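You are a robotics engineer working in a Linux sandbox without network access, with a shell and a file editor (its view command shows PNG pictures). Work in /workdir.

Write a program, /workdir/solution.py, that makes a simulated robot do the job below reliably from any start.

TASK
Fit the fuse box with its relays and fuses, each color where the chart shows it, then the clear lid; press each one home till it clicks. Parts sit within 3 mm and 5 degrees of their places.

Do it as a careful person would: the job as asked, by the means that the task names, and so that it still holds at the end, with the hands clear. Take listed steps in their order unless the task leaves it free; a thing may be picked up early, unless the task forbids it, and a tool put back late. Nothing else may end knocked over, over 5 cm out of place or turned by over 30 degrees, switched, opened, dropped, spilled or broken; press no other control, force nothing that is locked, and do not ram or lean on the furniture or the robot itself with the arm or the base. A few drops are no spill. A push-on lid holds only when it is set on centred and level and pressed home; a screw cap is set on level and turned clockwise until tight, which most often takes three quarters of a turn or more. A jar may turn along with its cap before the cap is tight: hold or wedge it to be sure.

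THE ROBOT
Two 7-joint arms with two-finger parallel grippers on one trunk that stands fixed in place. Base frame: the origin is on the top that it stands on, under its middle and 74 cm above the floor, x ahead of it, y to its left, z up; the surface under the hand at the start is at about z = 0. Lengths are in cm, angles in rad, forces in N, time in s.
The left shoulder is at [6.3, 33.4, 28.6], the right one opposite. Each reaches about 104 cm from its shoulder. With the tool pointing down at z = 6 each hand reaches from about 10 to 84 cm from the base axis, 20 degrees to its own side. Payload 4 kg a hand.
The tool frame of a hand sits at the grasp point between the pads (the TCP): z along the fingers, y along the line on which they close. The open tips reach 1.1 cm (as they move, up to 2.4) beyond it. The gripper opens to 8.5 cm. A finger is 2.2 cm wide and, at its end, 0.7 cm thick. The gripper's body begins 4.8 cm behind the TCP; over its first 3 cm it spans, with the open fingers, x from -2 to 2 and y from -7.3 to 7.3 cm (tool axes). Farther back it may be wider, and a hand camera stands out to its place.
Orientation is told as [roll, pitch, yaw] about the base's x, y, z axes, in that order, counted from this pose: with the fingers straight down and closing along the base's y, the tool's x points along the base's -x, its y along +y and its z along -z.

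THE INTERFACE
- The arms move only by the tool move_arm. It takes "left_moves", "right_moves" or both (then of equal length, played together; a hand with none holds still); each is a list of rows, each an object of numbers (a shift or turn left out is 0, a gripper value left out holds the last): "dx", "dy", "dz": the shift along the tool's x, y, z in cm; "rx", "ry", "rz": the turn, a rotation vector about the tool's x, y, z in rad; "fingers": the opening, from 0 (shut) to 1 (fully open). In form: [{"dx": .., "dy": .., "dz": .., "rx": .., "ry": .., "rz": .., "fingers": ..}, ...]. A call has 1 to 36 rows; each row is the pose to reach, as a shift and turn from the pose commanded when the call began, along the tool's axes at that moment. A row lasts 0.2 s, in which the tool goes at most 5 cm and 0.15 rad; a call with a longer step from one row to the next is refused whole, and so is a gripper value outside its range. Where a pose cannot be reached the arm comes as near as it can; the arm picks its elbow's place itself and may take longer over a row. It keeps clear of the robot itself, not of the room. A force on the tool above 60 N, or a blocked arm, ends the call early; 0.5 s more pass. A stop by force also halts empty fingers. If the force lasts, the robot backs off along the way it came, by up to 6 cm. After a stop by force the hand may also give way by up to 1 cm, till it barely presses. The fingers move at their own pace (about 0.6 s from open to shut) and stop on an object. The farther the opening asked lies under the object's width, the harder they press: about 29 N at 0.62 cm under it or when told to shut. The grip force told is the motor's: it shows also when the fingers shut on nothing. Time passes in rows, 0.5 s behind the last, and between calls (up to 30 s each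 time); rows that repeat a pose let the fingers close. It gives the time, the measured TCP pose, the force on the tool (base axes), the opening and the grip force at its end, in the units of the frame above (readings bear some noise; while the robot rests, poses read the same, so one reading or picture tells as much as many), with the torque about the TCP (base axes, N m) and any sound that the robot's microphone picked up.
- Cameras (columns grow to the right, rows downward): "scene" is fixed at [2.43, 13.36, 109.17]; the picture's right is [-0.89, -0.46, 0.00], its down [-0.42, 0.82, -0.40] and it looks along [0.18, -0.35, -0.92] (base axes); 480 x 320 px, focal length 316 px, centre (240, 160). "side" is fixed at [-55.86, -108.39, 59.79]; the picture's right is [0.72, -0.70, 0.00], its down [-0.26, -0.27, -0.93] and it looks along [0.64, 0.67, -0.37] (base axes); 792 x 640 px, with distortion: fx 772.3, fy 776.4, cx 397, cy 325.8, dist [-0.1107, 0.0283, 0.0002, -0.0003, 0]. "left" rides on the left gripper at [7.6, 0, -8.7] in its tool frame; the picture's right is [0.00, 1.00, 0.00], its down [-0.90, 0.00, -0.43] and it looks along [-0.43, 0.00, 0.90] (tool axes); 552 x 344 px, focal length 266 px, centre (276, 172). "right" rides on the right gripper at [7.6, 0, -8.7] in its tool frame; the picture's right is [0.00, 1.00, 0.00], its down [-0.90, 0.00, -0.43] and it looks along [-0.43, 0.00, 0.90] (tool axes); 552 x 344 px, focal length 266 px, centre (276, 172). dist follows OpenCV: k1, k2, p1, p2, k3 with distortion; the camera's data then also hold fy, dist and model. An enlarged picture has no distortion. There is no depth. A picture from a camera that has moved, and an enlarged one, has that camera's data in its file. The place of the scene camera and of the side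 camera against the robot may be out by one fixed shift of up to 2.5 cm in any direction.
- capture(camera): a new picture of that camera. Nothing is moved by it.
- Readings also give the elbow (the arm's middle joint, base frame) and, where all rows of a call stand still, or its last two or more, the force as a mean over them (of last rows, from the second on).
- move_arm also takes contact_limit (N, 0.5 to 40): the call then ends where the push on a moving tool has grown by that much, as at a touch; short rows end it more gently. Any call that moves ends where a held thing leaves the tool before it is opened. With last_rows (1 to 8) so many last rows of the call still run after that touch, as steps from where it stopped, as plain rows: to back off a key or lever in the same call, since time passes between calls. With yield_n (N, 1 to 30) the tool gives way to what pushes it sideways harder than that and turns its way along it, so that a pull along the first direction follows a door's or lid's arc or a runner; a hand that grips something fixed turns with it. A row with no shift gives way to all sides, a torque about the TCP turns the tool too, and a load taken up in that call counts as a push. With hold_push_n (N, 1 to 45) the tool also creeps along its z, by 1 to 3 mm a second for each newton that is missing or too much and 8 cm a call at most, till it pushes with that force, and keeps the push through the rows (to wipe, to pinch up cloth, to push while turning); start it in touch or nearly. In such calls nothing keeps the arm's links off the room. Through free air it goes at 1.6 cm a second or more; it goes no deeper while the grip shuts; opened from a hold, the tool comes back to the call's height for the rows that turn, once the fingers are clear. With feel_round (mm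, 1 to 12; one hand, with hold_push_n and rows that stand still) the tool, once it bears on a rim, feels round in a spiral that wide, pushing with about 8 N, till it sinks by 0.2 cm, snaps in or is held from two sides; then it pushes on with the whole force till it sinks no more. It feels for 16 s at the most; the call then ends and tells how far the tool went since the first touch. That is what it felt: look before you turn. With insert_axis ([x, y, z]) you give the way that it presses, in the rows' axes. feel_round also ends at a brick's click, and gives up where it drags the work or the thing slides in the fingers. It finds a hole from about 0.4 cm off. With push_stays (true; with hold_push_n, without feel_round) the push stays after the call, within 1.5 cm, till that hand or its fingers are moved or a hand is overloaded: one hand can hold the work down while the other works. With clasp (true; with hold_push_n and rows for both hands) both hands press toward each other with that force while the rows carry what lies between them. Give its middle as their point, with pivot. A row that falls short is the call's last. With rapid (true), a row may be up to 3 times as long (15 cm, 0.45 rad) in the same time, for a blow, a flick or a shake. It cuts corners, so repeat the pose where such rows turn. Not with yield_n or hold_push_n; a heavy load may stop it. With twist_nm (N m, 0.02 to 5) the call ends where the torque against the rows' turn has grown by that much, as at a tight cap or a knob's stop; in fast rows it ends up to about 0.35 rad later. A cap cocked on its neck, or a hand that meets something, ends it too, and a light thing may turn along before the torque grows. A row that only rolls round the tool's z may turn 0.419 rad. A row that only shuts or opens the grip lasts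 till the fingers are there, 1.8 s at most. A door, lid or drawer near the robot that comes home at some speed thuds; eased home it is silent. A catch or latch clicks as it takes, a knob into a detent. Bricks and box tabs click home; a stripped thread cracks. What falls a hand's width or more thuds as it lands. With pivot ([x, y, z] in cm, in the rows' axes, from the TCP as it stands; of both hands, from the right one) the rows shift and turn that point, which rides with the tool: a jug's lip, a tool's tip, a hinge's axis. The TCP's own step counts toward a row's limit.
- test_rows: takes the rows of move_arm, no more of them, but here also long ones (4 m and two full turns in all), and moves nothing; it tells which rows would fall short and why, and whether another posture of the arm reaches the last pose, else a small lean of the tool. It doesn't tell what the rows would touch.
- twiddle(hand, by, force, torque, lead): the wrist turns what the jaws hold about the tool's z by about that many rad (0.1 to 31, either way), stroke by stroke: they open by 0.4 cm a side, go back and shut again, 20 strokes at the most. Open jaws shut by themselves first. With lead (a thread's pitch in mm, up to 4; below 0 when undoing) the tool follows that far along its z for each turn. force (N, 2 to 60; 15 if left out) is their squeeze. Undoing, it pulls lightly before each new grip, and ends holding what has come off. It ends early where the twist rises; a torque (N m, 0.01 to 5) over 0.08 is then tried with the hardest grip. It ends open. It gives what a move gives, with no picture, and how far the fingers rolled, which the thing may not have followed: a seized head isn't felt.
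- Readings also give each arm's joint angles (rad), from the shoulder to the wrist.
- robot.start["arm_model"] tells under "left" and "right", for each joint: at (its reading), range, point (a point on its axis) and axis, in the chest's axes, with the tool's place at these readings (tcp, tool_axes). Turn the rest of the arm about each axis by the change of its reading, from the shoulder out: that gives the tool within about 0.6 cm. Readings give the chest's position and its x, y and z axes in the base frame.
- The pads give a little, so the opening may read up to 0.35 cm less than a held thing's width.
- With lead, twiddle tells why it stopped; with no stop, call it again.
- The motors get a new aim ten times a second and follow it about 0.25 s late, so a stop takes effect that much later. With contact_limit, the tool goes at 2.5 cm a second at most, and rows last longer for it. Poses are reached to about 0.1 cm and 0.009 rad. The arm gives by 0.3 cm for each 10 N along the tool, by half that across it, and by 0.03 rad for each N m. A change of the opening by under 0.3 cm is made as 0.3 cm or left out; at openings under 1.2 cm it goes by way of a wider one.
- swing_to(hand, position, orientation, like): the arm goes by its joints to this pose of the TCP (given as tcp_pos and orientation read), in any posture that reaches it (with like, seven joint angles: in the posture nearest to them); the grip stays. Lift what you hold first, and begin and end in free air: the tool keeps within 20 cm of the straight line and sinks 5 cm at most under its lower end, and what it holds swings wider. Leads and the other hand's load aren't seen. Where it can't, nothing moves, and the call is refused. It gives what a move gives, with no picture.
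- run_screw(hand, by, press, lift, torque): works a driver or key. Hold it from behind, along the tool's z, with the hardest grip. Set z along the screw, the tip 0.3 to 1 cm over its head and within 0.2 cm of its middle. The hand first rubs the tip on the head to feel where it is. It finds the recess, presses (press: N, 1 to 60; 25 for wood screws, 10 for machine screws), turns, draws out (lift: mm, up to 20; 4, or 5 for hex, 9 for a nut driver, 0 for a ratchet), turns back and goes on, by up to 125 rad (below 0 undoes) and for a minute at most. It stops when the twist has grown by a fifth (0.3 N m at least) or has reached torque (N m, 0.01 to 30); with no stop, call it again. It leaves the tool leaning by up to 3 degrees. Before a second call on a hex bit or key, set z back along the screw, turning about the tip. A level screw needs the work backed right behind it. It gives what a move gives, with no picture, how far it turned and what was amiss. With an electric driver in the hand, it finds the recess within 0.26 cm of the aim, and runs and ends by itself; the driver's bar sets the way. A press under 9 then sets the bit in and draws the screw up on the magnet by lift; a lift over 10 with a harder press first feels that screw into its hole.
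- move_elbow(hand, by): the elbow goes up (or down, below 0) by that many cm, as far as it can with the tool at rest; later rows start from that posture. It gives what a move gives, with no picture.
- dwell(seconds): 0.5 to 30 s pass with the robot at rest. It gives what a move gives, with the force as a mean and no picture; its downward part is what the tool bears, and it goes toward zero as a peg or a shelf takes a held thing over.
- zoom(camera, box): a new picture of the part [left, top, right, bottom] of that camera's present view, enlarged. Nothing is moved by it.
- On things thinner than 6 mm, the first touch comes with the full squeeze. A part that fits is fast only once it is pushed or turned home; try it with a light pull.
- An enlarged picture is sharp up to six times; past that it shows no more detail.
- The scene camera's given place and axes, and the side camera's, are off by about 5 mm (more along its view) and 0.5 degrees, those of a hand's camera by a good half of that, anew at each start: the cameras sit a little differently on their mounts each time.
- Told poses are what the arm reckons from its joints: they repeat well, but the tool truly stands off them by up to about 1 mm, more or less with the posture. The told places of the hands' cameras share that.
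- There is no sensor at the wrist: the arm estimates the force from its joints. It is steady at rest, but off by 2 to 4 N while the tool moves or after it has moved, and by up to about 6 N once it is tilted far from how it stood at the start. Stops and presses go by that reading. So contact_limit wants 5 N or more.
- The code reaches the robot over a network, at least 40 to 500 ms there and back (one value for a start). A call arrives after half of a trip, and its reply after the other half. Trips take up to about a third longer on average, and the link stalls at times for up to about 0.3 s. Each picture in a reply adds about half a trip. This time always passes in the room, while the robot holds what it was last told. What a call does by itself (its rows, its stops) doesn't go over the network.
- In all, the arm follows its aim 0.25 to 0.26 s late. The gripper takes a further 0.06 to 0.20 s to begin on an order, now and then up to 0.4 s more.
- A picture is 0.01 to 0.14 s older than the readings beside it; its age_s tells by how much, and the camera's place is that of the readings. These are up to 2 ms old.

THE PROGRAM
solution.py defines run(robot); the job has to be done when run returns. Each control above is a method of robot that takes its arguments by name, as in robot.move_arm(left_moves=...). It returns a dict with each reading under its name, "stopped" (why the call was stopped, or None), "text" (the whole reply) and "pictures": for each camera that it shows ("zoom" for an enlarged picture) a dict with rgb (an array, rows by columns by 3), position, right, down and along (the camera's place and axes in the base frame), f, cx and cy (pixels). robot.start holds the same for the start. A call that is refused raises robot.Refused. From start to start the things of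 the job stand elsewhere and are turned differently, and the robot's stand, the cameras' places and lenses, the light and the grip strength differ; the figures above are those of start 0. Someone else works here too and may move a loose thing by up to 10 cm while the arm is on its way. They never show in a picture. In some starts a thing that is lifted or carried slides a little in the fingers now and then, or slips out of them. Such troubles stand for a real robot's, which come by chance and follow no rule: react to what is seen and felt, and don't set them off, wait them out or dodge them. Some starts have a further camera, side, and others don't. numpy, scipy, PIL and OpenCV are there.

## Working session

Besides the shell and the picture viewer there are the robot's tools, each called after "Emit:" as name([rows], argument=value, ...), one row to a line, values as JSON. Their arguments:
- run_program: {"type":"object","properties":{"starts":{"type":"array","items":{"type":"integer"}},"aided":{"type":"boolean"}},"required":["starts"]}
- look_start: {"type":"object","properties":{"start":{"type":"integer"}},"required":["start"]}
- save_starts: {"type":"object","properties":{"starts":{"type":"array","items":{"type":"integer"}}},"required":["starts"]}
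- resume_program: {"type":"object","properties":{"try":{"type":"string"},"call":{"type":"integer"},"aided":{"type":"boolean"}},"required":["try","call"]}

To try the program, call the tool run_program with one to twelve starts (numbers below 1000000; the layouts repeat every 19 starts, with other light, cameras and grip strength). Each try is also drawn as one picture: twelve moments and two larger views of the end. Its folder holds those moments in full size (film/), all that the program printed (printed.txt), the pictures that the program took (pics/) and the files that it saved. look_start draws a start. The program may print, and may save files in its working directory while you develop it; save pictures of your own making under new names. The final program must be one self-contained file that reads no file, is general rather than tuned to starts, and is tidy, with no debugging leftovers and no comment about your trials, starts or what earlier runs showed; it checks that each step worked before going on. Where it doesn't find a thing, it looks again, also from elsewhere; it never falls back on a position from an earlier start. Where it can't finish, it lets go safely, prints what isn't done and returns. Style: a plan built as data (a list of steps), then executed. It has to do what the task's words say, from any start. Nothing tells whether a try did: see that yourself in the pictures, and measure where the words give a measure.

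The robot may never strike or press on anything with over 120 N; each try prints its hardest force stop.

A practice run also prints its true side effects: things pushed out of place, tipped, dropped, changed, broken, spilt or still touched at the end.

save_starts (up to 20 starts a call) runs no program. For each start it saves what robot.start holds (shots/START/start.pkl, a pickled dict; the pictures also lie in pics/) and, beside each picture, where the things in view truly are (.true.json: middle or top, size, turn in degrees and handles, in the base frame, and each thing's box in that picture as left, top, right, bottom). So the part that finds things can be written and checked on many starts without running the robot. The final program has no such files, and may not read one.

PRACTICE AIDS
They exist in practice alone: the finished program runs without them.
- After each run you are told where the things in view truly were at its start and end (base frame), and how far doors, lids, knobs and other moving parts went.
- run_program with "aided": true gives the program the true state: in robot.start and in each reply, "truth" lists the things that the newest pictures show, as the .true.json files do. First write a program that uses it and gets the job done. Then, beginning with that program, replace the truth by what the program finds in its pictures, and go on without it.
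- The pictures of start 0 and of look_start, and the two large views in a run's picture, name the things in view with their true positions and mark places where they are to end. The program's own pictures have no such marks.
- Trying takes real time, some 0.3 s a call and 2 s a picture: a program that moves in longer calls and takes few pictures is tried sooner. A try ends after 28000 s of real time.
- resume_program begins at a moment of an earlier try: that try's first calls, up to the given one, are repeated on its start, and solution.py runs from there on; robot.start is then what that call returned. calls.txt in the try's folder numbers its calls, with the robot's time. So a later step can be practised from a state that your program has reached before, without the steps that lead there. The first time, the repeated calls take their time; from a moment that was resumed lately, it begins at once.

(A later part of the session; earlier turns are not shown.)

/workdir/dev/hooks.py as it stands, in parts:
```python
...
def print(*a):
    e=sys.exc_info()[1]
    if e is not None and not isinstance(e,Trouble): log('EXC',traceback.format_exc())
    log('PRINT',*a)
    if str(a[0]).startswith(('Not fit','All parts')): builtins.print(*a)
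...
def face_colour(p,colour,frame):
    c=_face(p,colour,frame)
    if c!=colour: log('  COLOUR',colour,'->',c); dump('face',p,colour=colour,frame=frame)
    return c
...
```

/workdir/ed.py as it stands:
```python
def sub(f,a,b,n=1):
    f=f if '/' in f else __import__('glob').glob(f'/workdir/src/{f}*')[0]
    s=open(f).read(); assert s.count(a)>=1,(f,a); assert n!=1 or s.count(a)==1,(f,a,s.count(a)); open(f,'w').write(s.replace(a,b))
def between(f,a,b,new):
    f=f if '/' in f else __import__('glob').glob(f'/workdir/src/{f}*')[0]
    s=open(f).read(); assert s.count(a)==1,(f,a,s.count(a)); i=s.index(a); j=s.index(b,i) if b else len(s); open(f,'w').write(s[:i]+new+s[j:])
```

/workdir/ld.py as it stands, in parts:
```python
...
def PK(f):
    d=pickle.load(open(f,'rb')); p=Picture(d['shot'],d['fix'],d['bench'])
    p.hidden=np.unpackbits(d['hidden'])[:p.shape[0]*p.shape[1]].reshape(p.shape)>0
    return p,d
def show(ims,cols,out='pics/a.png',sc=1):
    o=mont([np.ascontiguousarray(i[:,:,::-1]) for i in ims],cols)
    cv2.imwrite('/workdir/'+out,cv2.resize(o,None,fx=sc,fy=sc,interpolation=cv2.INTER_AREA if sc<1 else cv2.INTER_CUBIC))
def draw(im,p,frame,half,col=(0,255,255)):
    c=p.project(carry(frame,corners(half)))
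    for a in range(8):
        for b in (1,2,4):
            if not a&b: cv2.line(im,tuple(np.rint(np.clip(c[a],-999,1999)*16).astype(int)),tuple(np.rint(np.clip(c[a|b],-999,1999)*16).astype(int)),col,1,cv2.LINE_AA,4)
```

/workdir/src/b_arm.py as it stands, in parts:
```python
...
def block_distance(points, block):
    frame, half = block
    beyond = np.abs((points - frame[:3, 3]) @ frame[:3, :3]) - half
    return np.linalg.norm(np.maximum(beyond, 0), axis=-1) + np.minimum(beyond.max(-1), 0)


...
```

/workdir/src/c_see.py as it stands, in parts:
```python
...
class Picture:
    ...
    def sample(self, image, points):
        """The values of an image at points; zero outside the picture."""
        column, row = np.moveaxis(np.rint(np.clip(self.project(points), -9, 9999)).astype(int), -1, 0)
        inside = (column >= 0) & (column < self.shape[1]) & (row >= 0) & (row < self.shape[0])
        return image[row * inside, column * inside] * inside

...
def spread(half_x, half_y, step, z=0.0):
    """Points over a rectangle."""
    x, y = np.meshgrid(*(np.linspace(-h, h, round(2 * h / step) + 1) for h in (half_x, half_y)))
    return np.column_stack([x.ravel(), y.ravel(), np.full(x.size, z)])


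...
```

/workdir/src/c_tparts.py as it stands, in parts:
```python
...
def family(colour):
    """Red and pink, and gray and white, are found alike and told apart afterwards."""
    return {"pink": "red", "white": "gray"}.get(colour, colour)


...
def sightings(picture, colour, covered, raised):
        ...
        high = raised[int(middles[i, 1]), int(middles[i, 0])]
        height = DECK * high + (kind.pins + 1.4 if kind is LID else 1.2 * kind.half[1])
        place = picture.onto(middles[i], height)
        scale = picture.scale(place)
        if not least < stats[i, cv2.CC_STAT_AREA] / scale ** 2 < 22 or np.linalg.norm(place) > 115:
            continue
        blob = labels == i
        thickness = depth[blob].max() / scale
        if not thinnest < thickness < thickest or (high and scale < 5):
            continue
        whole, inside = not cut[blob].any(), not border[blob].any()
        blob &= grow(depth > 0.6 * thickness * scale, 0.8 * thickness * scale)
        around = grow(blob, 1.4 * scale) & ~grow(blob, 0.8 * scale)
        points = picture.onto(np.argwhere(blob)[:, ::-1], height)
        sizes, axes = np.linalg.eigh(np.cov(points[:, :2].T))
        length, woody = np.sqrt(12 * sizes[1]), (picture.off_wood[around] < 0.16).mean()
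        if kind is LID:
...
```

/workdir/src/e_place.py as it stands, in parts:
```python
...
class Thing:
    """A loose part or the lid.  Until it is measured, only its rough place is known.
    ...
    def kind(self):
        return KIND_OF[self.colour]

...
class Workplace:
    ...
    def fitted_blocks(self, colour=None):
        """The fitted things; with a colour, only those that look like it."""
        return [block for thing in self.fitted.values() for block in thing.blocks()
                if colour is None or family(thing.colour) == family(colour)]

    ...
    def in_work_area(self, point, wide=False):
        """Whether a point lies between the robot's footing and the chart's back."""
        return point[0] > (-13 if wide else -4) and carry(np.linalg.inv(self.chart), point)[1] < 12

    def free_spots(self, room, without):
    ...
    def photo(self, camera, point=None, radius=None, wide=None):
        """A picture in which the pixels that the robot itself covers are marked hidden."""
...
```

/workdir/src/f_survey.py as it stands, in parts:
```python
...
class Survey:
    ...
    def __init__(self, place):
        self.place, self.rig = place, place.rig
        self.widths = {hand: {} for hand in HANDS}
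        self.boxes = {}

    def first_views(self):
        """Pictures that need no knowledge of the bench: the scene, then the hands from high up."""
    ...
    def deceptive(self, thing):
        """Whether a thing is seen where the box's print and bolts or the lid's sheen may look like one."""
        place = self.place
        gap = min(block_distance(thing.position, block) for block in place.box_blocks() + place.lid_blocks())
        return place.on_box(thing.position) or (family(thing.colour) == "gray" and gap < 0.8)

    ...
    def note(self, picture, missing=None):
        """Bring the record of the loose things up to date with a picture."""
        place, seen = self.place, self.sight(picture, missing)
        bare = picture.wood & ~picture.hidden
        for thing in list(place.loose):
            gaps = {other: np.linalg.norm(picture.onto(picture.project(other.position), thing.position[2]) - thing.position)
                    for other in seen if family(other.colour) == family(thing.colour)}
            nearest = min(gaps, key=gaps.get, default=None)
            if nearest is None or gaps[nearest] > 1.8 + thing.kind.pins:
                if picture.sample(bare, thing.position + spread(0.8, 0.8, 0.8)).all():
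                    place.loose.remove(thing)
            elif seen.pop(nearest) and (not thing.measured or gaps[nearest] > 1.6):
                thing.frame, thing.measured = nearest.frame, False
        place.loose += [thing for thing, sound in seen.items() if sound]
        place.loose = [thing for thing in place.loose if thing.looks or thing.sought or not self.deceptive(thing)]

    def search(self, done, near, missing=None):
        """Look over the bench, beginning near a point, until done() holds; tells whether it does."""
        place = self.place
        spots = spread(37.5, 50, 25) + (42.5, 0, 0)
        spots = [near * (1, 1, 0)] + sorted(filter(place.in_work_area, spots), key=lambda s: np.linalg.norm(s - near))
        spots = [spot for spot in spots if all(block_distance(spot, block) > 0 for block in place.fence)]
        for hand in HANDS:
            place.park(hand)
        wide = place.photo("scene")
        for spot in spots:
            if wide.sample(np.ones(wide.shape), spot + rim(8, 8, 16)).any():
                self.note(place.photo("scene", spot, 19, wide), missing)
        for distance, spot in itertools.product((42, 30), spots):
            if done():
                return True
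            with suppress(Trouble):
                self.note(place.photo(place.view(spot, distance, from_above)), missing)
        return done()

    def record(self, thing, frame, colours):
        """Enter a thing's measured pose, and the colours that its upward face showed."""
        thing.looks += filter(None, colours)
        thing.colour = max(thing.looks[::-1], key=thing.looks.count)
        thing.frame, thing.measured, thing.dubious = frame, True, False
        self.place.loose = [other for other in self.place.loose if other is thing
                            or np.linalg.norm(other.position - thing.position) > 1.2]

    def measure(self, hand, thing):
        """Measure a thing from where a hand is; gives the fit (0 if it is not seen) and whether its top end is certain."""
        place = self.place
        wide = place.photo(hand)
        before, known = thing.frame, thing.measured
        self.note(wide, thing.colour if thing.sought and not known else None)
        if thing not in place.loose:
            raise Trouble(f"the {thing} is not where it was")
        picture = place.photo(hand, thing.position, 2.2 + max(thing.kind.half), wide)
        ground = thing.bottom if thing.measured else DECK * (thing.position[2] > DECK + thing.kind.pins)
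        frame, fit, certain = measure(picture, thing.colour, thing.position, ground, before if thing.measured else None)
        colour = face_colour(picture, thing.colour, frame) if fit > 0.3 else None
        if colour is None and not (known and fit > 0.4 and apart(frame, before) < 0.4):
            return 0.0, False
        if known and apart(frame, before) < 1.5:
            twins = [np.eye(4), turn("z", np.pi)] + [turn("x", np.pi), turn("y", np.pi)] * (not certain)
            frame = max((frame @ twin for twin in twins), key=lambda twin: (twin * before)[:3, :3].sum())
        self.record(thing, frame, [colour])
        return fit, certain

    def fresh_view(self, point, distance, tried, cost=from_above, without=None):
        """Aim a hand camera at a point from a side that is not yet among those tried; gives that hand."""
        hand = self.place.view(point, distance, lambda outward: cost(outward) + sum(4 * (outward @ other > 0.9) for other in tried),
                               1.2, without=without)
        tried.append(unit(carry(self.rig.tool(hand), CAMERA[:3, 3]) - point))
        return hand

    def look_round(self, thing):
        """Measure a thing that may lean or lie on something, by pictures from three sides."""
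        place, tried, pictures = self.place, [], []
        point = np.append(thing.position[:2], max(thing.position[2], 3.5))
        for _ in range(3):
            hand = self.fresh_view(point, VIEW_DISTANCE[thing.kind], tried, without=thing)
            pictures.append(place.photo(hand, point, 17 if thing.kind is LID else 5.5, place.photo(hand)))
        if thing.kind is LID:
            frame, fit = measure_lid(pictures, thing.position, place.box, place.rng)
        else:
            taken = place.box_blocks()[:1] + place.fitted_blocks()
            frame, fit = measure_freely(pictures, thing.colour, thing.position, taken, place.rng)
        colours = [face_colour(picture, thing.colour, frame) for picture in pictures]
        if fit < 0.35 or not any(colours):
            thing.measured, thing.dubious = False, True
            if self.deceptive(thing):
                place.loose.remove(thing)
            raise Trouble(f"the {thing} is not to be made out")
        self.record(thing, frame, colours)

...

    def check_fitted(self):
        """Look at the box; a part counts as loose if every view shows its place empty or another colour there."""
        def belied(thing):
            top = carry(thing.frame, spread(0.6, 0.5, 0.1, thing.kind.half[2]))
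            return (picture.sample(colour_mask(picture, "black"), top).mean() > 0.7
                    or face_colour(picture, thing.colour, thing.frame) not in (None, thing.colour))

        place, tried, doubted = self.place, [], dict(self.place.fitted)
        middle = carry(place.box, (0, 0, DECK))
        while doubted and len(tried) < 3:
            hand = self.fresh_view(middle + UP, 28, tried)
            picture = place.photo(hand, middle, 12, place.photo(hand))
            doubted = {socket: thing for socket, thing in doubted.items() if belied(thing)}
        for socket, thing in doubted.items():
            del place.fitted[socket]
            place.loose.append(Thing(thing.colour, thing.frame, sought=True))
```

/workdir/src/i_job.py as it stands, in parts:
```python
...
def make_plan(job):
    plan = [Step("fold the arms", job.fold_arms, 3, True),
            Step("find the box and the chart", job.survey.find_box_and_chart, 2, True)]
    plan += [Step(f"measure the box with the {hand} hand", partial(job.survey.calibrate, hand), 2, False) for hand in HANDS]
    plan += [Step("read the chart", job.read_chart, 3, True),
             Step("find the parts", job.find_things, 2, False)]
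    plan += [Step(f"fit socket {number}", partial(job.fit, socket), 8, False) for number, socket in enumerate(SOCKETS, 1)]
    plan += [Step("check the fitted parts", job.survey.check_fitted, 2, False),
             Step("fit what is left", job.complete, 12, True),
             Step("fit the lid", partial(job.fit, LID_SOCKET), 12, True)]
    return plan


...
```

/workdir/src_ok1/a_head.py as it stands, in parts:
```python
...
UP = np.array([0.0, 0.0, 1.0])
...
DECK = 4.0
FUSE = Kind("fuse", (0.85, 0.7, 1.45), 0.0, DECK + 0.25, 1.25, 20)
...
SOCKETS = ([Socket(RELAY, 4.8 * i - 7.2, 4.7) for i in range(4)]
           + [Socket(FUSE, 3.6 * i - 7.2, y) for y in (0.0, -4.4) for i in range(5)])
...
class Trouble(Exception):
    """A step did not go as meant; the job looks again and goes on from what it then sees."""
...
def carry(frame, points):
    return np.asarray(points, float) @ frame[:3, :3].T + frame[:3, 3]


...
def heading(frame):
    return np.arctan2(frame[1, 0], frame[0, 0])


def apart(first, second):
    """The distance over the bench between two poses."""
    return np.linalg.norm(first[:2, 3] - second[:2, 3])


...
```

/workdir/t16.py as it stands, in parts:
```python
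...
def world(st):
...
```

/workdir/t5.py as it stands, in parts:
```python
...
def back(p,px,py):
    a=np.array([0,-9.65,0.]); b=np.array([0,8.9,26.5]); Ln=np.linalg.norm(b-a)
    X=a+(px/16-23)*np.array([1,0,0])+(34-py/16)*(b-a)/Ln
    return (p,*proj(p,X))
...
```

```bash
cd /workdir; cat src/g_plan.py; python3 - <<'E'
from t16 import *
p,d=PK('runs/023_start48/face1255.pkl'); im=p.rgb.copy(); draw(im,p,d['frame'],FUSE.half,(0,255,0))
top = carry(d['frame'], spread(0.6, 0.5, 0.1, FUSE.half[2]))
print(p.sample(p.plain,top).mean(), p.sample(p.black,top).mean(), p.sample(p.light,top).round(1)[::6])
show([im],1,sc=2)
E
```

```text
# ---------------------------------------------------------------------------- planning a move

# A way to hold a thing: the tool's pose, the thing's pose in the tool, its width, the opening before.
Grasp = namedtuple("Grasp", "tool held width opening cost")
# Take a thing with a grasp, coming from one posture; set it at a goal, coming from another.
Move = namedtuple("Move", "cost hand grasp take goal put")
RELEASE_GAP = 0.7
ON_ANY_SIDE = [ON_WIDE_SIDE @ turn("z", quarter * np.pi / 2) for quarter in range(4)]


def grasps(thing, axes, slants, skews=(0.0,), offsets=((0.0, 0.0),), gap=1.2):
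    """Grasps that close along the level ones of a thing's axes; axes and slants map to their costs.

    A slant above zero has the camera on the upper side; a skew turns the thing as the fingers
    shut; an offset moves the pads along the thing and up.
    """
    kind, frame = thing.kind, thing.frame
    up = int(np.abs(frame[2, :3]).argmax())
    normal, half = frame[:3, up] * np.sign(frame[2, up]), kind.half[up]
    level_axes, found = [axis for axis in axes if axis != up and abs(frame[2, axis]) < 0.6], []
    for axis, sign, slant, (along, higher) in itertools.product(level_axes, (1, -1), slants, offsets):
        across, pins = sign * frame[:3, axis], kind.pins * (axis == 2)
        width, length = 2 * kind.half[axis] + pins, 2 * kind.half[3 - up - axis]
        ahead = 0.45 * abs(np.sin(slant))
        if abs(slant) > 0.6:
            ahead = min(ahead, max(length / 2, 0.7) - 0.25 - PAD_HALF * np.cos(slant))
        height = max(half - kind.grip, 0.2 - half + PAD_HALF * abs(np.sin(slant))) + higher * half
        level = pose(np.column_stack([np.cross(normal, across), across, -normal]),
                     carry(frame, (0, 0, -pins / 2)) + height * normal)
        tool = shift(ahead * np.sign(slant) + along) @ turn("y", slant) @ shift(z=-finger_reach(width))
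        held = np.linalg.inv(level @ tool) @ frame
        for skew in skews:
            opening = round(width * np.cos(skew) + min(length, 3.4) * abs(np.sin(skew)) + gap, 1)
            cost = axes[axis] + 6 * abs(across[2]) + slants[slant] + 3 * abs(skew) + abs(along) + 2 * higher
            found.append(Grasp(level @ turn("z", skew) @ tool, held, width, min(opening, FULL_OPENING), cost))
    return found


def top_grasps(thing):
    """Grasps with which an upright thing can be set in; a little slanted where the arm needs the room."""
    axes = {1: 0} if thing.kind is LID else {0: 0, 1: 0.2}
    return grasps(thing, axes, {0.0: 0}) + grasps(thing, axes, {0.25: 5, -0.25: 5}, offsets=((0.0, 0.2),))


def slanted_grasps(thing):
    """Grasps from the side of a lying part's top end, which allow a quarter turn to upright."""
    found = grasps(thing, {0: 0, 1: 0}, {0.87: 0, 0.97: 0.4, 0.78: 0.4, -0.72: 1.5})
    return [grasp for grasp in found if grasp.held[2, 2] < 0]


def any_grasps(thing, cramped):
    """Grasps good enough to carry a thing elsewhere; with many more where it lies cramped."""
    axes = {0: 2, 1: 0} if thing.kind is LID else {0: 0, 1: 0, 2: 0.7}
    slants = np.arange(-0.8, 1.15, 0.1) if cramped else (0, 0.25, 0.5, 0.75, 0.9, -0.25, -0.5, -0.75)
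    slants = {slant: 1.5 * abs(slant) + (slant < -0.01) for slant in slants}
    if not cramped:
        return grasps(thing, axes, slants)
    offsets = list(itertools.product((0.0, 0.6, -0.6), (0.0, 0.35)))
    return grasps(thing, axes, slants, (0.0, 0.2, -0.2, 0.4, -0.4, 0.6, -0.6), offsets, 0.7)


def approach(tools, kind):
    """The poses by which the hand comes to each of some poses: along its fingers, then straight down."""
    raised = shift(z=1.5 + kind.pins) @ tools
    return np.stack([raised @ shift(z=-STAND_OFF), raised @ shift(z=-STAND_OFF / 2), raised, tools], -3)


class Planner:
    """Finds moves that bring a thing nearer to being fitted."""

    def __init__(self, place):
        self.place, self.rig = place, place.rig

    def entries(self, hand, tools, costs, kind, space, way):
        """Cheapest first: (cost, index, posture) from which a hand gets to one of some poses."""
        roomy = np.flatnonzero(space.room_for_hand(tools) > 0.1)
        paths = approach(tools[roomy], kind)
        index, joints, strain = self.rig.arms[hand].postures(paths[:, 0])
        totals = costs[roomy][index] + strain + way(joints)
        order = np.argsort(totals)
        for start in range(0, len(order), 100):
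            some = order[start:start + 100]
            clear = space.stroke(joints[some], paths[index[some], 1:])[1]
            totals[some] += 0.6 * np.maximum(0, 3.5 - space.clearance(joints[some]))
            for i in sorted(some[clear > 0.1], key=totals.item):
                yield totals[i], roomy[index[i]], joints[i]

    def takes(self, thing, options, without, hands):
        """The best few (cost, hand, grasp, posture) for taking a thing."""
        found = []
        for hand, opening in itertools.product(hands, {grasp.opening for grasp in options}):
            some = [grasp for grasp in options if grasp.opening == opening]
            tools, costs = np.array([grasp.tool for grasp in some]), np.array([grasp.cost for grasp in some])
            space, best = self.place.space(hand, opening, without=without), {}
            for cost, i, joints in self.entries(hand, tools, costs, thing.kind, space,
                                                lambda joints: self.place.effort(hand, joints) * (thing is without)):
                best.setdefault(i, (cost, hand, some[i], joints))
                if len(best) > 5:
                    break
            found += best.values()
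        return sorted(found, key=lambda take: take[0])[:24]

    def puts(self, hand, grasp, start, thing, goals, costs, without):
        """Cheapest first: (cost, goal, posture) for setting a held thing at one of some goals."""
        tools = goals @ np.linalg.inv(grasp.held)
        load = None if any(map(self.place.on_box, goals[:1, :3, 3])) else (thing.kind, grasp.held)
        space = self.place.space(hand, grasp.width + RELEASE_GAP, load, without)
        for cost, i, joints in self.entries(hand, tools, costs, thing.kind, space,
                                            lambda joints: 0.4 * np.abs(joints - start).max(1)
                                            + self.place.aversion(hand, joints)):
            yield cost, goals[i], joints

    def passable(self, thing, move):
        """Whether the arm finds its way to the thing, and with it to the goal."""
        place, hand = self.place, move.hand
        empty = place.space(hand, move.grasp.opening)
        laden = place.space(hand, move.grasp.width, (thing.kind, move.grasp.held), thing)
        return (place.route(hand, self.rig.joints(hand), move.take, empty) is not None
                and place.route(hand, move.take, move.put, laden) is not None)

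    def move(self, thing, options, goals, costs, sequel=None):
        """The cheapest move of a thing to one of some goals, or None.

        sequel(thing there, hand) tells what the move after it would cost that hand.
        """
        best, sequels = None, {}
        for cost, hand, grasp, take in self.takes(thing, options, thing, HANDS) if len(goals) else ():
            if best and cost + costs.min() > best.cost - 0.4:
                break
            found, allowed = best, len(sequels) + 24
            for more, goal, put in self.puts(hand, grasp, take, thing, goals, costs, thing):
                if (found and cost + more > found.cost - 0.3) or len(sequels) > allowed:
                    break
                key = goal.tobytes()
                if key not in sequels:
                    sequels[key] = {h: sequel(Thing(thing.colour, goal, True), h) if sequel else 0 for h in HANDS}
                after = min(max(0, later - 0.8) + 0.8 * (h != hand) for h, later in sequels[key].items())
                if cost + more + after < (found.cost if found else np.inf):
                    found = Move(cost + more + after, hand, grasp, take, goal, put)
            if found is not best and self.passable(thing, found):
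                best = found
        return best

    def bench_goals(self, thing, attitudes, avoid=None):
        """Poses at free spots, near the box and handy for the arms, with their costs; well away from a point to avoid."""
        room = 10.0 if thing.kind is LID else 3.5
        spots, gaps = self.place.free_spots(room, thing)
        spans = np.array([np.linalg.norm(spots[:, :2] - arm.shoulder[:2], axis=1) for arm in self.rig.arms.values()])
        costs = (np.linalg.norm(spots - self.place.box[:3, 3], axis=1) / 40
                 + np.linalg.norm(spots - thing.position, axis=1) / 80
                 + np.maximum(0, room + 5 - gaps) / 4 + np.maximum(0, np.abs(spans - 48).min(0) - 8) / 5)
        for spot in self.place.trouble_spots():
            costs += np.linalg.norm(spots[:, :2] - spot[:2], axis=1) < 4
        if avoid is not None:
            away = np.linalg.norm((spots - avoid)[:, :2], axis=1)
            costs += np.maximum(0, room + 18 - away) / 2
            costs[away < np.linalg.norm((thing.position - avoid)[:2]) + 4] = np.inf
        chosen = []
        for i in np.argsort(costs)[:np.isfinite(costs).sum()]:
            if len(chosen) < 16 and all(np.linalg.norm(spots[i] - spots[j]) > 5 for j in chosen):
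                chosen.append(i)
        turns = [turn("z", yaw) @ resting(thing.kind, attitude)
                 for attitude in attitudes for yaw in np.arange(0, 6.2, np.pi / 6)]
        goals = np.array([shift(*spots[i]) @ t for i in chosen for t in turns])
        return goals.reshape(-1, 4, 4), np.repeat(costs[chosen], len(turns))

    def relocate(self, thing, sequel=None, avoid=None):
        """A move to a free spot on the bench."""
        as_it_is = [ON_HEAD] if thing.frame[2, 2] < -0.7 and sequel is None else []
        goals = self.bench_goals(thing, [np.eye(4)] if thing.upright else ON_ANY_SIDE + as_it_is, avoid)
        return ((thing.mishaps < 3 and self.move(thing, any_grasps(thing, False), *goals, sequel))
                or self.move(thing, any_grasps(thing, True), *goals, sequel))

    def put_aside(self, hand, thing, grasp):
        """A goal on the bench for a thing that is held, and the posture to come from."""
        joints, space = self.rig.joints(hand), self.place.space(hand)
        goals = self.bench_goals(thing, [np.eye(4)] + ON_ANY_SIDE * (thing.kind is not LID))
        for _, goal, posture in itertools.islice(self.puts(hand, grasp, joints, thing, *goals, None), 12):
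            if self.place.route(hand, joints, posture, space) is not None:
                return goal, posture
        raise Trouble(f"there is no place to put the {thing}")

    def next_move(self, thing, socket):
        """The next move of a thing on its way to its socket, or None."""
        home = self.place.box @ shift(socket.x, socket.y, socket.kind.seat)
        homes, flips = np.array([home, home @ turn("z", np.pi)]), np.array([0, 0 if thing.kind is LID else 6.0])

        def seating(there, hand):
            return min((cost + next(self.puts(hand, grasp, take, there, homes, flips, thing), [np.inf])[0] - 0.4
                        for cost, _, grasp, take in self.takes(there, top_grasps(there), thing, [hand])), default=np.inf)

        def standing(there, hand):
            return min((take[0] for take in self.takes(there, slanted_grasps(there), thing, [hand])), default=np.inf)

        move, settled = None, not (leaning(thing.frame) or thing in self.place.strays())
        if settled and thing.upright:
            move = self.move(thing, top_grasps(thing), homes, flips)
        elif settled and abs(thing.frame[2, 2]) < 0.5:
            move = self.move(thing, slanted_grasps(thing), *self.bench_goals(thing, [np.eye(4)]), seating)
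        return (move or self.relocate(thing, seating if thing.upright else standing)
                or self.relocate(thing, avoid=thing.position))
0.5314685314685315 0.972027972027972 [-1.4 -2.9 -2.4 -3.2 -3.5 -3.3 -3.7 -3.3 -3.4 -2.4 -2.  -3.5 -3.5 -3.  -3.3 -2.4 -2.6 -2.5 -1.9 -2.1 -1.4 -1.4 -1.1 -1. ]
```

View /workdir/pics/a.png

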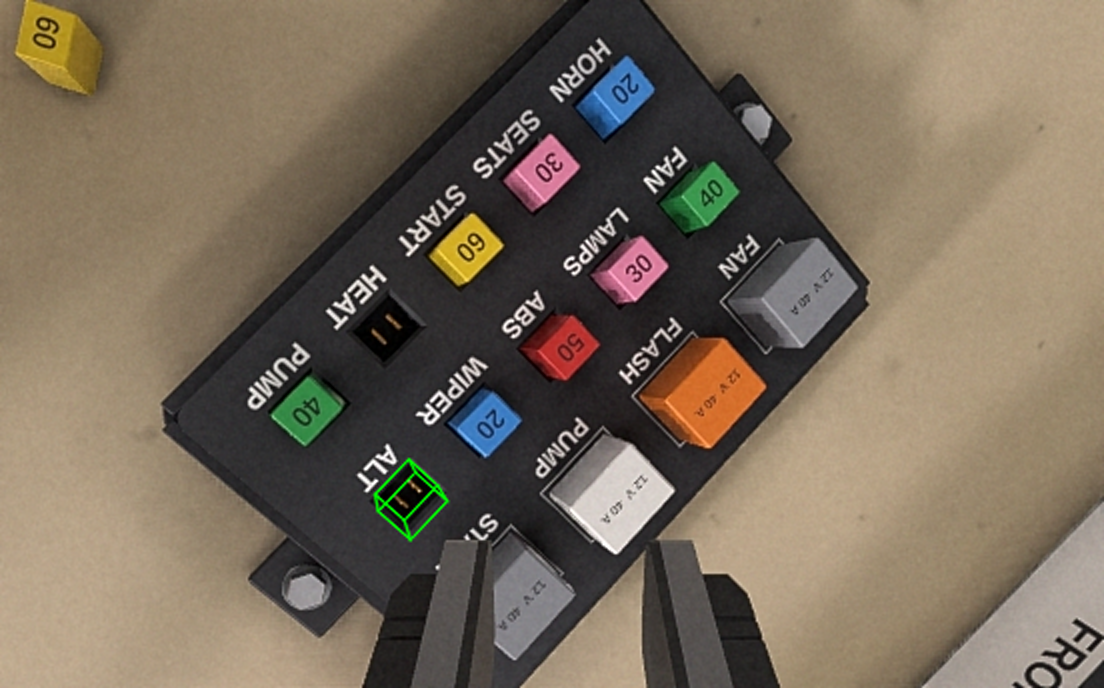

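```bash
cd /workdir; grep -n "yellow" runs/023_start39/log.txt | cut -c1-200 | tail -22; ls runs/023_start39/film; grep -c . runs/023_start39/log.txt; grep -h "note.*4\.8)" runs/023_*/log.txt | cut -c1-200 | head -40
```

```text
97:[272 642s 533r]   note new [('yellow', 15.8, -20.9, 0.8)] gone [] moved []
151:[396 945s 778r]   note new [] gone [('yellow', 17.5, -17.5, 4.8)] moved []
225:[567 1324s 1086r]   measure yellow fit=0.65 certain=True | true yellow fuse d=[ 0.09 -0.06  0.  ] zz=1.000 xx=1.000 tilt=90
226:[567 1324s 1090r] MOVE yellow fuse [ 34.79 -10.66   0.7 ] left -> [15.   6.   0.7] side cost 5.9 slant 0.00 w 2.9
227:[574 1339s 1099r]   measure yellow fit=0.79 certain=False | true yellow fuse d=[-0.1  -0.08  0.  ] zz=1.000 xx=1.000 tilt=90
231:[585 1362s 1120r] MOVE yellow fuse [15.   6.   0.7] left -> [  9.   -15.     1.45] up cost 4.3 slant 0.87 w 1.7
233:[589 1371s 1126r]   measure yellow fit=0.81 certain=True | true yellow fuse d=[-0.09 -0.12  0.  ] zz=1.000 xx=1.000 tilt=90
237:[601 1403s 1146r] MOVE yellow fuse [  9.   -15.     1.45] left -> [ 24.   -15.25   4.25] up cost 1.8 slant 0.00 w 1.7
238:[605 1408s 1150r]   measure yellow fit=0.84 certain=True | true yellow fuse d=[ 0.   -0.02 -0.05] zz=1.000 xx=1.000 tilt=0
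241:[612 1418s 1157r]   box [-0.01 -0.  ] -0.0  | true yellow fuse d=[ 0.   -0.04  0.07] zz=1.000 xx=1.000 tilt=1
283:[712 1647s 1310r]   measure yellow fit=0.75 certain=True | true yellow fuse d=[ 0.12 -0.11  0.  ] zz=1.000 xx=1.000 tilt=90
284:[712 1647s 1315r] MOVE yellow fuse [ 14.92 -20.51   0.7 ] left -> [15.   6.   0.7] side cost 6.2 slant 0.25 w 2.9
285:[718 1666s 1323r]   measure yellow fit=0.84 certain=False | true yellow fuse d=[-0.08 -0.06  0.  ] zz=1.000 xx=1.000 tilt=90
289:[728 1692s 1348r] MOVE yellow fuse [15.   6.   0.7] left -> [  9.   -15.     1.45] up cost 4.4 slant 0.87 w 1.7
290:[732 1701s 1353r]   measure yellow fit=0.78 certain=True | true yellow fuse d=[-0.07 -0.07  0.  ] zz=1.000 xx=1.000 tilt=90
294:[743 1731s 1371r] MOVE yellow fuse [  9.   -15.     1.45] left -> [19.56 -8.07  4.25] up cost 1.8 slant 0.00 w 1.7
295:[747 1736s 1374r]   measure yellow fit=0.83 certain=True | true yellow fuse d=[ 0.05 -0.06 -0.05] zz=1.000 xx=1.000 tilt=0
298:[754 1746s 1381r]   box [ 0.01 -0.01] 0.01  | true yellow fuse d=[ 0.07 -0.04 -0.04] zz=1.000 xx=1.000 tilt=0
390:[1063 2342s 1886r]   note black new [('yellow', 15.5, -22.2, 0.8)] gone [] moved []
392:[1075 2368s 1902r]   note black new [] gone [('yellow', 15.5, -22.2, 0.8)] moved []
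394:[1168 2529s 2027r]   note black new [('yellow', 15.7, -22.7, 0.8)] gone [] moved []
396:[1180 2555s 2046r]   note black new [] gone [('yellow', 15.7, -22.7, 0.8)] moved []
00_0s.png
01_87s.png
02_186s.png
03_373s.png
04_727s.png
05_1005s.png
06_1533s.png
07_2099s.png
08_2317s.png
09_2638s.png
10_2924s.png
11_3218s.png
435
[396 945s 778r]   note new [] gone [('yellow', 17.5, -17.5, 4.8)] moved []
[316 788s 630r]   note new [] gone [('red', 11.4, 7.9, 4.8)] moved []
[455 1155s 934r]   note new [] gone [('red', 11.9, 8.2, 4.8)] moved []
[502 1236s 1005r]   note green new [('green', 18.3, 24.6, 4.8)] gone [] moved []
[633 1584s 1274r]   note new [] gone [('yellow', 26.2, 27.6, 4.8)] moved []
[753 1884s 1480r]   note blue new [('blue', 13.5, 8.5, 4.8)] gone [] moved []
[1116 2777s 2279r]   note red new [('red', 14.1, 13.2, 4.8)] gone [] moved []
[140 273s 248r]   note None new [] gone [('yellow', 24.1, 17.0, 4.8)] moved []
[416 1016s 778r]   note new [] gone [('yellow', 17.2, -9.5, 4.8)] moved []
[90 148s 136r]   note new [] gone [('yellow', 44.7, 12.9, 4.8)] moved []
[726 1479s 1175r]   note yellow new [('yellow', 43.1, 5.6, 4.8), ('yellow', 31.5, 27.7, 0.8)] gone [] moved []
[958 1890s 1501r]   note red new [('red', 37.8, -0.7, 0.8), ('red', 50.3, 5.6, 4.8)] gone [] moved []
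[959 1890s 1501r]   note red new [('pink', 53.9, 5.8, 4.8)] gone [] moved []
[961 1890s 1502r]   note red new [('pink', 54.0, 10.2, 4.8)] gone [] moved [('yellow', 46.6, 22.9, 0.8)]
[137 301s 239r]   note new [] gone [('blue', 53.4, 13.6, 4.8)] moved []
[247 581s 473r]   note new [] gone [('blue', 46.7, 13.6, 4.8)] moved []
[93 188s 157r]   note new [] gone [('green', 41.7, 8.9, 4.8)] moved []
[181 362s 303r]   note new [] gone [('green', 42.0, 12.8, 4.8)] moved []
[287 605s 504r]   note None new [] gone [('green', 21.5, 7.0, 4.8)] moved []
```

```bash
cd /workdir; python3 - <<'E'
import cv2,glob
f=sorted(glob.glob('runs/023_start39/pics/*zoom*.png'))
print(len(f),f[-3:]); print(sorted(glob.glob('runs/023_start39/face*')))
E
python3 - <<'E'
from t16 import *
p,d=PK('runs/023_start39/face0890.pkl'); show([p.rgb],1,sc=1.5)
E
```

```text
216 ['runs/023_start39/pics/997_zoom.png', 'runs/023_start39/pics/998_zoom.png', 'runs/023_start39/pics/999_zoom.png']
['runs/023_start39/face0887.pkl', 'runs/023_start39/face0890.pkl', 'runs/023_start39/face0989.pkl', 'runs/023_start39/face0998.pkl', 'runs/023_start39/face1257.pkl']
```

View /workdir/pics/a.png

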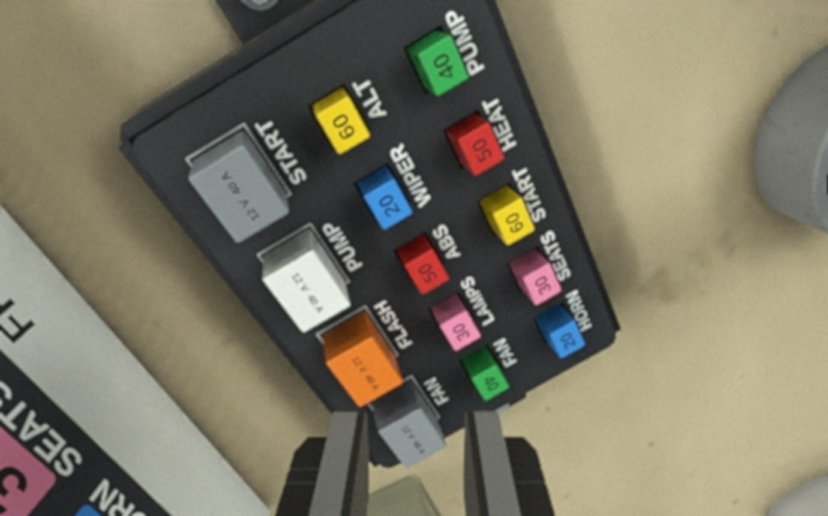

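```bash
cd /workdir; cp -r src src_bak3; python3 - <<'E'
from ed import *
sub('c_t',"if not thinnest < thickness < thickest or (high and scale < 5):","if not thinnest < thickness < thickest or (high and picture.focal / scale > 53):")
sub('f_','''        self.boxes = {}

''','''        self.boxes, self.mirages = {}, []

''')
sub('f_','''        place.loose += [thing for thing, sound in seen.items() if sound]
''','''        for thing in filter(seen.get, seen):
            thing.dubious = any(colour == family(thing.colour) and apart(frame, thing.frame) < 2.5
                                for colour, frame in self.mirages)
            place.loose.append(thing)
''')
sub('f_','''    def record(self, thing, frame, colours):
        """Enter a thing's measured pose, and the colours that its upward face showed."""
''','''    def dismiss(self, thing, reason):
        """Give up looking at a thing; what is sighted there again counts as dubious."""
        self.mirages.append((family(thing.colour), thing.frame))
        thing.measured, thing.dubious = False, True
        if thing in self.place.loose and self.deceptive(thing):
            self.place.loose.remove(thing)
        raise Trouble(f"the {thing} {reason}")

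    def record(self, thing, frame, colours):
        """Enter a thing's measured pose, and the colours that its upward face showed."""
        if any(apart(frame, other) < 2 * half[1] - 0.1 for other, half in self.place.fitted_blocks(thing.colour)):
            thing.frame = frame
            self.dismiss(thing, "is a fitted one")
''')
sub('f_','''            raise Trouble(f"the {thing} is not where it was")
''','''            self.dismiss(thing, "is not where it was")
''')
sub('f_','''            thing.measured, thing.dubious = False, True
            if self.deceptive(thing):
                place.loose.remove(thing)
            raise Trouble(f"the {thing} is not to be made out")
''','''            self.dismiss(thing, "is not to be made out")
''')
between('f_','    def check_fitted(self):',None,'''    def check_fitted(self, colours):
        """Count a fitted part as loose if all views show its place empty, or a colour that is wanting elsewhere."""
        def shown(thing):
            top = carry(thing.frame, spread(*thing.kind.half[:2], 0.1, thing.kind.half[2]))
            empty = picture.sample(picture.black & ~picture.hidden, top).mean() > 0.6
            return face_colour(picture, thing.colour, thing.frame) or (None if empty else thing.colour)

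        place, tried, doubted = self.place, [], dict.fromkeys(self.place.fitted)
        middle = carry(place.box, (0, 0, DECK))
        while doubted and len(tried) < 3:
            hand = self.fresh_view(middle + UP, 28, tried)
            picture = place.photo(hand, middle, 12, place.photo(hand))
            seen = {socket: shown(place.fitted[socket]) for socket in doubted}
            doubted = {socket: colour for socket, colour in seen.items() if colour != colours[socket]}
        wanting = {colours[socket] for socket in SOCKETS if socket in doubted or socket not in place.fitted}
        for socket, colour in doubted.items():
            if colour is None or colour in wanting:
                place.loose.append(Thing(colours[socket], place.fitted.pop(socket).frame, sought=True))
''')
sub('i_','job.survey.check_fitted, 2','partial(job.survey.check_fitted, job.colours), 2')
sub('e_','''        """Whether a point lies between the robot's footing and the chart's back."""
        return point[0] > (-13 if wide else -4) and carry(np.linalg.inv(self.chart), point)[1] < 12
''','''        """Whether a point lies within the fence, between the robot's footing and the chart's back."""
        return (point[0] > (-13 if wide else -4) and carry(np.linalg.inv(self.chart), point)[1] < 12
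                and all(block_distance(point, block) > 0 for block in self.fence))
''')
sub('f_','''        spots = [spot for spot in spots if all(block_distance(spot, block) > 0 for block in place.fence)]
''','')
E
grep -n "def block_distance" -A8 src/b_arm.py; sed -n '/def search/,/return done/p' src/f_survey.py; grep -A17 "== 4 " ov.txt | cut -c1-150
```

```text
144:def block_distance(points, block):
145-    frame, half = block
146-    beyond = np.abs((points - frame[:3, 3]) @ frame[:3, :3]) - half
147-    return np.linalg.norm(np.maximum(beyond, 0), axis=-1) + np.minimum(beyond.max(-1), 0)
148-
149-
150-def rod_distance(points, start, end, radius):
151-    line = end - start
152-    share = np.clip(((points - start) * line).sum(-1) / (line * line).sum(-1), 0, 1)
    def search(self, done, near, missing=None):
        """Look over the bench, beginning near a point, until done() holds; tells whether it does."""
        place = self.place
        spots = spread(37.5, 50, 25) + (42.5, 0, 0)
        spots = [near * (1, 1, 0)] + sorted(filter(place.in_work_area, spots), key=lambda s: np.linalg.norm(s - near))
        for hand in HANDS:
            place.park(hand)
        wide = place.photo("scene")
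        for spot in spots:
            if wide.sample(np.ones(wide.shape), spot + rim(8, 8, 16)).any():
                self.note(place.photo("scene", spot, 19, wide), missing)
        for distance, spot in itertools.product((42, 30), spots):
            if done():
                return True
            with suppress(Trouble):
                self.note(place.photo(place.view(spot, distance, from_above)), missing)
        return done()
== 4 [47.49, 38.28, 27.56] [36.55, -8.56, 33.26] [0.002, 0.0, 0.0] [-0.02, 0.0, 28.59] [6.0, 33.0, -12.83] [6.0, -33.0, -12.83] {'scene': ((320, 480),
    blue fuse [39.1, 4.8, 0.7] [1.7, 1.4, 2.9] -50.0 90 {}
    blue fuse [39.4, -16.1, 0.7] [1.7, 1.4, 2.9] -16.0 90 {}
    clear lid [50.3, 61.1, 2.9] [21.6, 15.6, 5.8] -124.0 0 {}
    fuse chart [58.7, 22.7, 13.3] [42.0, 19.3, 26.5] -88.0 0 {}
    gray relay [22.7, 49.6, 1.2] [3.0, 2.4, 3.6] 125.0 90 {}
    gray relay [25.8, 61.6, 1.2] [3.0, 2.4, 3.6] -53.0 90 {}
    green fuse [16.0, 16.9, 0.7] [1.7, 1.4, 2.9] 54.0 90 {}
    green fuse [28.6, -21.5, 0.7] [1.7, 1.4, 2.9] 86.0 90 {}
    orange relay [12.4, 64.5, 1.2] [3.0, 2.4, 3.6] 141.0 90 {}
    pink fuse [26.0, -3.8, 0.7] [1.7, 1.4, 2.9] 96.0 90 {}
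    pink fuse [40.3, 10.2, 0.7] [1.7, 1.4, 2.9] 110.0 90 {}
    red fuse [14.3, 6.8, 0.7] [1.7, 1.4, 2.9] -2.0 90 {}
    red fuse [34.0, -6.3, 0.7] [1.7, 1.4, 2.9] 48.0 90 {}
    white relay [16.8, 27.0, 1.2] [3.0, 2.4, 3.6] 34.0 90 {}
    yellow fuse [18.5, 10.6, 0.7] [1.7, 1.4, 2.9] 92.0 90 {}
    yellow fuse [23.3, 12.5, 0.7] [1.7, 1.4, 2.9] -110.0 90 {}
== 5 [40.91, 20.95, 34.55] [42.68, -17.23, 34.23] [0.0, 0.0, 0.0] [0.01, 0.01, 28.57] [6.0, 33.0, -12.83] [6.0, -33.0, -12.83] {'scene': ((320, 480), 
```

```bash
cd /workdir; cat t16.py | head -50; cat both.sh
```

```text
from ld import *
import re
class Fake:
    class Refused(Exception): pass
    def __init__(s,st): s.start=pickle.load(open(f'shots/{st}/start.pkl','rb'))
def true_frame(t):
    k=KIND_OF['black' if 'lid' in t['name'] else t['name'].split()[0]]
    if k is LID: return planar(*t['centre'][:2],np.radians(t['yaw']),t['centre'][2]+2.05)
    return shift(*t['centre'])@turn('z',np.radians(t['yaw']))@turn('x',np.radians(t['tilt']))@shift(z=k.pins/2)
def world(st):
    tr={}
    for f in glob.glob(f'shots/{st}/pics/*.true.json'):
        for t in json.load(open(f))['things']: tr[t['name'],round(t['centre'][0]),round(t['centre'][1])]=t
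    rig=Rig(Fake(st)); place=Workplace(rig); place.doubt=0
    ch=[t for t in tr.values() if 'chart' in t['name']][0]
    place.chart=planar(*ch['centre'][:2],np.radians(ch['yaw']))
    p=Picture(rig.readings['pictures']['scene'],np.eye(4))
    b,sc=find_box(p,shift(45,0),45)
    if (carry(np.linalg.inv(b),place.chart[:3,3]))[1]<0: b=b@turn('z',np.pi)
    place.box=b
    tmp=[Thing('black' if 'lid' in t['name'] else t['name'].split()[0],true_frame(t),True) for t in tr.values() if 'chart' not in t['name']]
    seen=sum([sightings(p,c,np.zeros(p.shape,bool),np.zeros(p.shape,bool)) for c in HUE_RANGES],[]); d=[]
    for t in tmp:
        c=[s for s in seen if s[0]==t.colour and np.linalg.norm(s[1][:2]-t.position[:2])<4 and t.kind is FUSE]
        if c and np.linalg.norm(t.position-place.box[:3,3])<35: d.append(t.position[:2]-c[0][1][:2])
    place.box=shift(*np.median(d,0))@b
    place.fence_in(place.box,WORK_SPAN)
    things=[Thing('black' if 'lid' in t['name'] else t['name'].split()[0],true_frame(t),True) for t in tr.values() if 'chart' not in t['name']]
    return rig,place,things,sc
LEN=[]
COL=['gray', 'orange', 'white', 'gray', 'green', 'pink', 'red', 'blue', 'yellow', 'blue', 'pink', 'yellow', 'red', 'green']
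if __name__=='__main__':
  for st in map(int,sys.argv[1:]):
    rig,place,things,sc=world(st); place.loose=things
    rig.readings=dict(rig.readings)
    for h in HANDS: rig.readings[h+'_joint angles']=place.rest[h]
    pl=Planner(place); t0=time.time(); out=[]
    for col,so in list(zip(COL,SOCKETS))+[('black',Socket(LID,0,0))]:
        c=[t for t in place.loose if t.colour==col]
        if not c: out.append(col+':missing'); continue
        t=c[0]; txt=''
        for n in range(4):
            m=pl.next_move(t,so)
            if m is None: txt+=f'!FAIL{t.position.round()}'; break
            if abs(np.linalg.inv(m.grasp.tool)@t.frame-m.grasp.held).max()>.01: txt+='s'
            txt+=m.hand[0].upper()+(str(int(m.cost)) if m.cost>6 else '')
            t1=time.time(); j0=rig.joints(m.hand)
            for nm,a,b,sp in (('a',j0,m.take,place.space(m.hand,m.grasp.opening)),('b',m.take,m.put,place.space(m.hand,m.grasp.width,(t.kind,m.grasp.held),t))):
                r=place.route(m.hand,a,b,sp)
                if r is None: txt+='!'+nm; pickle.dump((st,m.hand,a,b,sp.rods,sp.blocks,sp.low_blocks,sp.tool_balls),open(f'dev/rf_{st}_{len(out)}_{n}{nm}.pkl','wb'))
(python3 t16.py 0 1 2 3 4 5 6 7 8 > o1.txt 2>&1 &) ; python3 t16.py 9 10 11 12 13 14 15 16 17 18 > o2.txt 2>&1; while pgrep -f t16.py >/dev/null; do sleep 2; done; cat o1.txt o2.txt | cut -d']' -f2-
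```

```bash
cd /workdir; cat > t50.py <<'E'
from t16 import *
for st in range(19):
    rig,place,things,sc=world(st)
    P=np.array([t.position for t in things]); B=carry(np.linalg.inv(place.box),P); C=carry(np.linalg.inv(place.chart),P)
    print(st,len(things),place.box[:2,3].round(),round(np.degrees(heading(place.box))),'boxx',B[:,0].min().round(),B[:,0].max().round(),'boxy',B[:,1].min().round(),B[:,1].max().round(),'charty',C[:,1].max().round(),'minx',P[:,0].min().round(),'fence',[min(block_distance(p,b) for p in P).round() for b in place.fence])
E
python3 t50.py; grep -h -B3 -A6 "did not close" runs/023_start{39,45}/log.txt | cut -c1-200 | head -40
```

```text
0 15 [29. -7.] -91 boxx -30.0 50.0 boxy -17.0 16.0 charty -13.0 minx 11.0 fence [np.float64(31.0), np.float64(11.0)]
1 15 [24. -8.] -89 boxx -30.0 47.0 boxy -22.0 16.0 charty -6.0 minx 2.0 fence [np.float64(31.0), np.float64(14.0)]
2 15 [19. 17.] -91 boxx -36.0 41.0 boxy -16.0 21.0 charty -6.0 minx 2.0 fence [np.float64(25.0), np.float64(29.0)]
3 15 [53.  7.] 179 boxx -30.0 43.0 boxy -23.0 21.0 charty -7.0 minx 10.0 fence [np.float64(31.0), np.float64(25.0)]
4 15 [29. 26.] -86 boxx -40.0 47.0 boxy -15.0 24.0 charty -7.0 minx 13.0 fence [np.float64(21.0), np.float64(30.0)]
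5 14 [53.  6.] 179 boxx -38.0 37.0 boxy -26.0 19.0 charty -14.0 minx 15.0 fence [np.float64(23.0), np.float64(30.0)]
6 15 [24.  2.] -89 boxx -31.0 36.0 boxy -25.0 20.0 charty -1.0 minx -2.0 fence [np.float64(30.0), np.float64(25.0)]
7 15 [23. -8.] -92 boxx -35.0 44.0 boxy -21.0 24.0 charty -10.0 minx 3.0 fence [np.float64(26.0), np.float64(17.0)]
8 15 [52.  6.] 179 boxx -39.0 51.0 boxy -24.0 16.0 charty -16.0 minx 1.0 fence [np.float64(22.0), np.float64(15.0)]
9 15 [52.  6.] -176 boxx -35.0 44.0 boxy -26.0 17.0 charty -18.0 minx 8.0 fence [np.float64(26.0), np.float64(25.0)]
10 15 [53.  7.] 179 boxx -39.0 46.0 boxy -20.0 20.0 charty -14.0 minx 6.0 fence [np.float64(22.0), np.float64(21.0)]
11 15 [52.  7.] -177 boxx -44.0 41.0 boxy -21.0 14.0 charty -17.0 minx 10.0 fence [np.float64(17.0), np.float64(26.0)]
12 15 [52.  6.] 179 boxx -33.0 41.0 boxy -25.0 11.0 charty -21.0 minx 11.0 fence [np.float64(28.0), np.float64(26.0)]
13 15 [28. -7.] -89 boxx -43.0 46.0 boxy -24.0 18.0 charty -14.0 minx 4.0 fence [np.float64(18.0), np.float64(15.0)]
14 15 [53.  6.] 177 boxx -38.0 34.0 boxy -23.0 16.0 charty -16.0 minx 20.0 fence [np.float64(23.0), np.float64(34.0)]
15 15 [29. 16.] -87 boxx -41.0 50.0 boxy -21.0 17.0 charty -16.0 minx 9.0 fence [np.float64(20.0), np.float64(17.0)]
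16 15 [24. -7.] -93 boxx -46.0 45.0 boxy -22.0 15.0 charty -22.0 minx 1.0 fence [np.float64(15.0), np.float64(16.0)]
17 15 [28.  3.] -91 boxx -47.0 42.0 boxy -21.0 17.0 charty -6.0 minx 8.0 fence [np.float64(14.0), np.float64(19.0)]
18 15 [29.  6.] -88 boxx -47.0 40.0 boxy -11.0 18.0 charty -14.0 minx 17.0 fence [np.float64(14.0), np.float64(30.0)]
[785 1834s 1442r]   measure red fit=0.82 certain=False | true red fuse d=[-0.02  0.    0.  ] zz=1.000 xx=1.000 tilt=90
[787 1840s 1444r]   lower 8 h=-0.06 calls=1
[788 1842s 1445r]   grip 0.0
[789 1843s 1445r] PRINT fit socket 13: the fingers did not close on the red fuse
[792 1847s 1449r]   note None new [('red', 5.5, 16.4, 0.8)] gone [('red', 11.8, 14.9, 0.7)] moved []
[792 1847s 1449r] PRINT fit socket 13: the red fuse is not where it was
[795 1851s 1452r]   measure red fit=0.67 certain=True | true red fuse d=[-0.09 -0.07  0.  ] zz=1.000 xx=1.000 tilt=90
[795 1851s 1455r] MOVE red fuse [ 5.41 16.43  0.7 ] left -> [15.    6.    1.45] up cost 7.8 slant 0.72 w 1.7
[799 1861s 1460r]   measure red fit=0.70 certain=True | true red fuse d=[-0.   -0.19  0.  ] zz=1.000 xx=1.000 tilt=90
[801 1866s 1463r]   lower 8 h=-0.06 calls=1
--
[149 331s 265r]   measure orange fit=0.73 certain=True | true orange relay d=[ 0.   -0.18  0.  ] zz=1.000 xx=1.000 tilt=90
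[151 339s 268r]   lower 8 h=-0.06 calls=1
[152 340s 269r]   grip 0.0
[153 342s 270r] PRINT fit socket 2: the fingers did not close on the orange relay
[156 348s 275r]   note None new [('orange', 44.1, -6.8, 1.4)] gone [('orange', 39.0, -10.3, 1.2)] moved []
[156 348s 275r] PRINT fit socket 2: the orange relay is not where it was
[159 352s 283r]   measure orange fit=0.58 certain=True | true orange relay d=[ 0.12 -0.2   0.  ] zz=1.000 xx=1.000 tilt=90
[159 352s 285r] MOVE orange relay [43.96 -6.61  1.2 ] right -> [30.   12.    2.33] up cost 3.1 slant 0.78 w 3.0
[165 371s 298r]   measure orange fit=0.76 certain=True | true orange relay d=[ 0.06 -0.2   0.  ] zz=1.000 xx=1.000 tilt=90
[167 378s 301r]   lower 8 h=-0.05 calls=1
```

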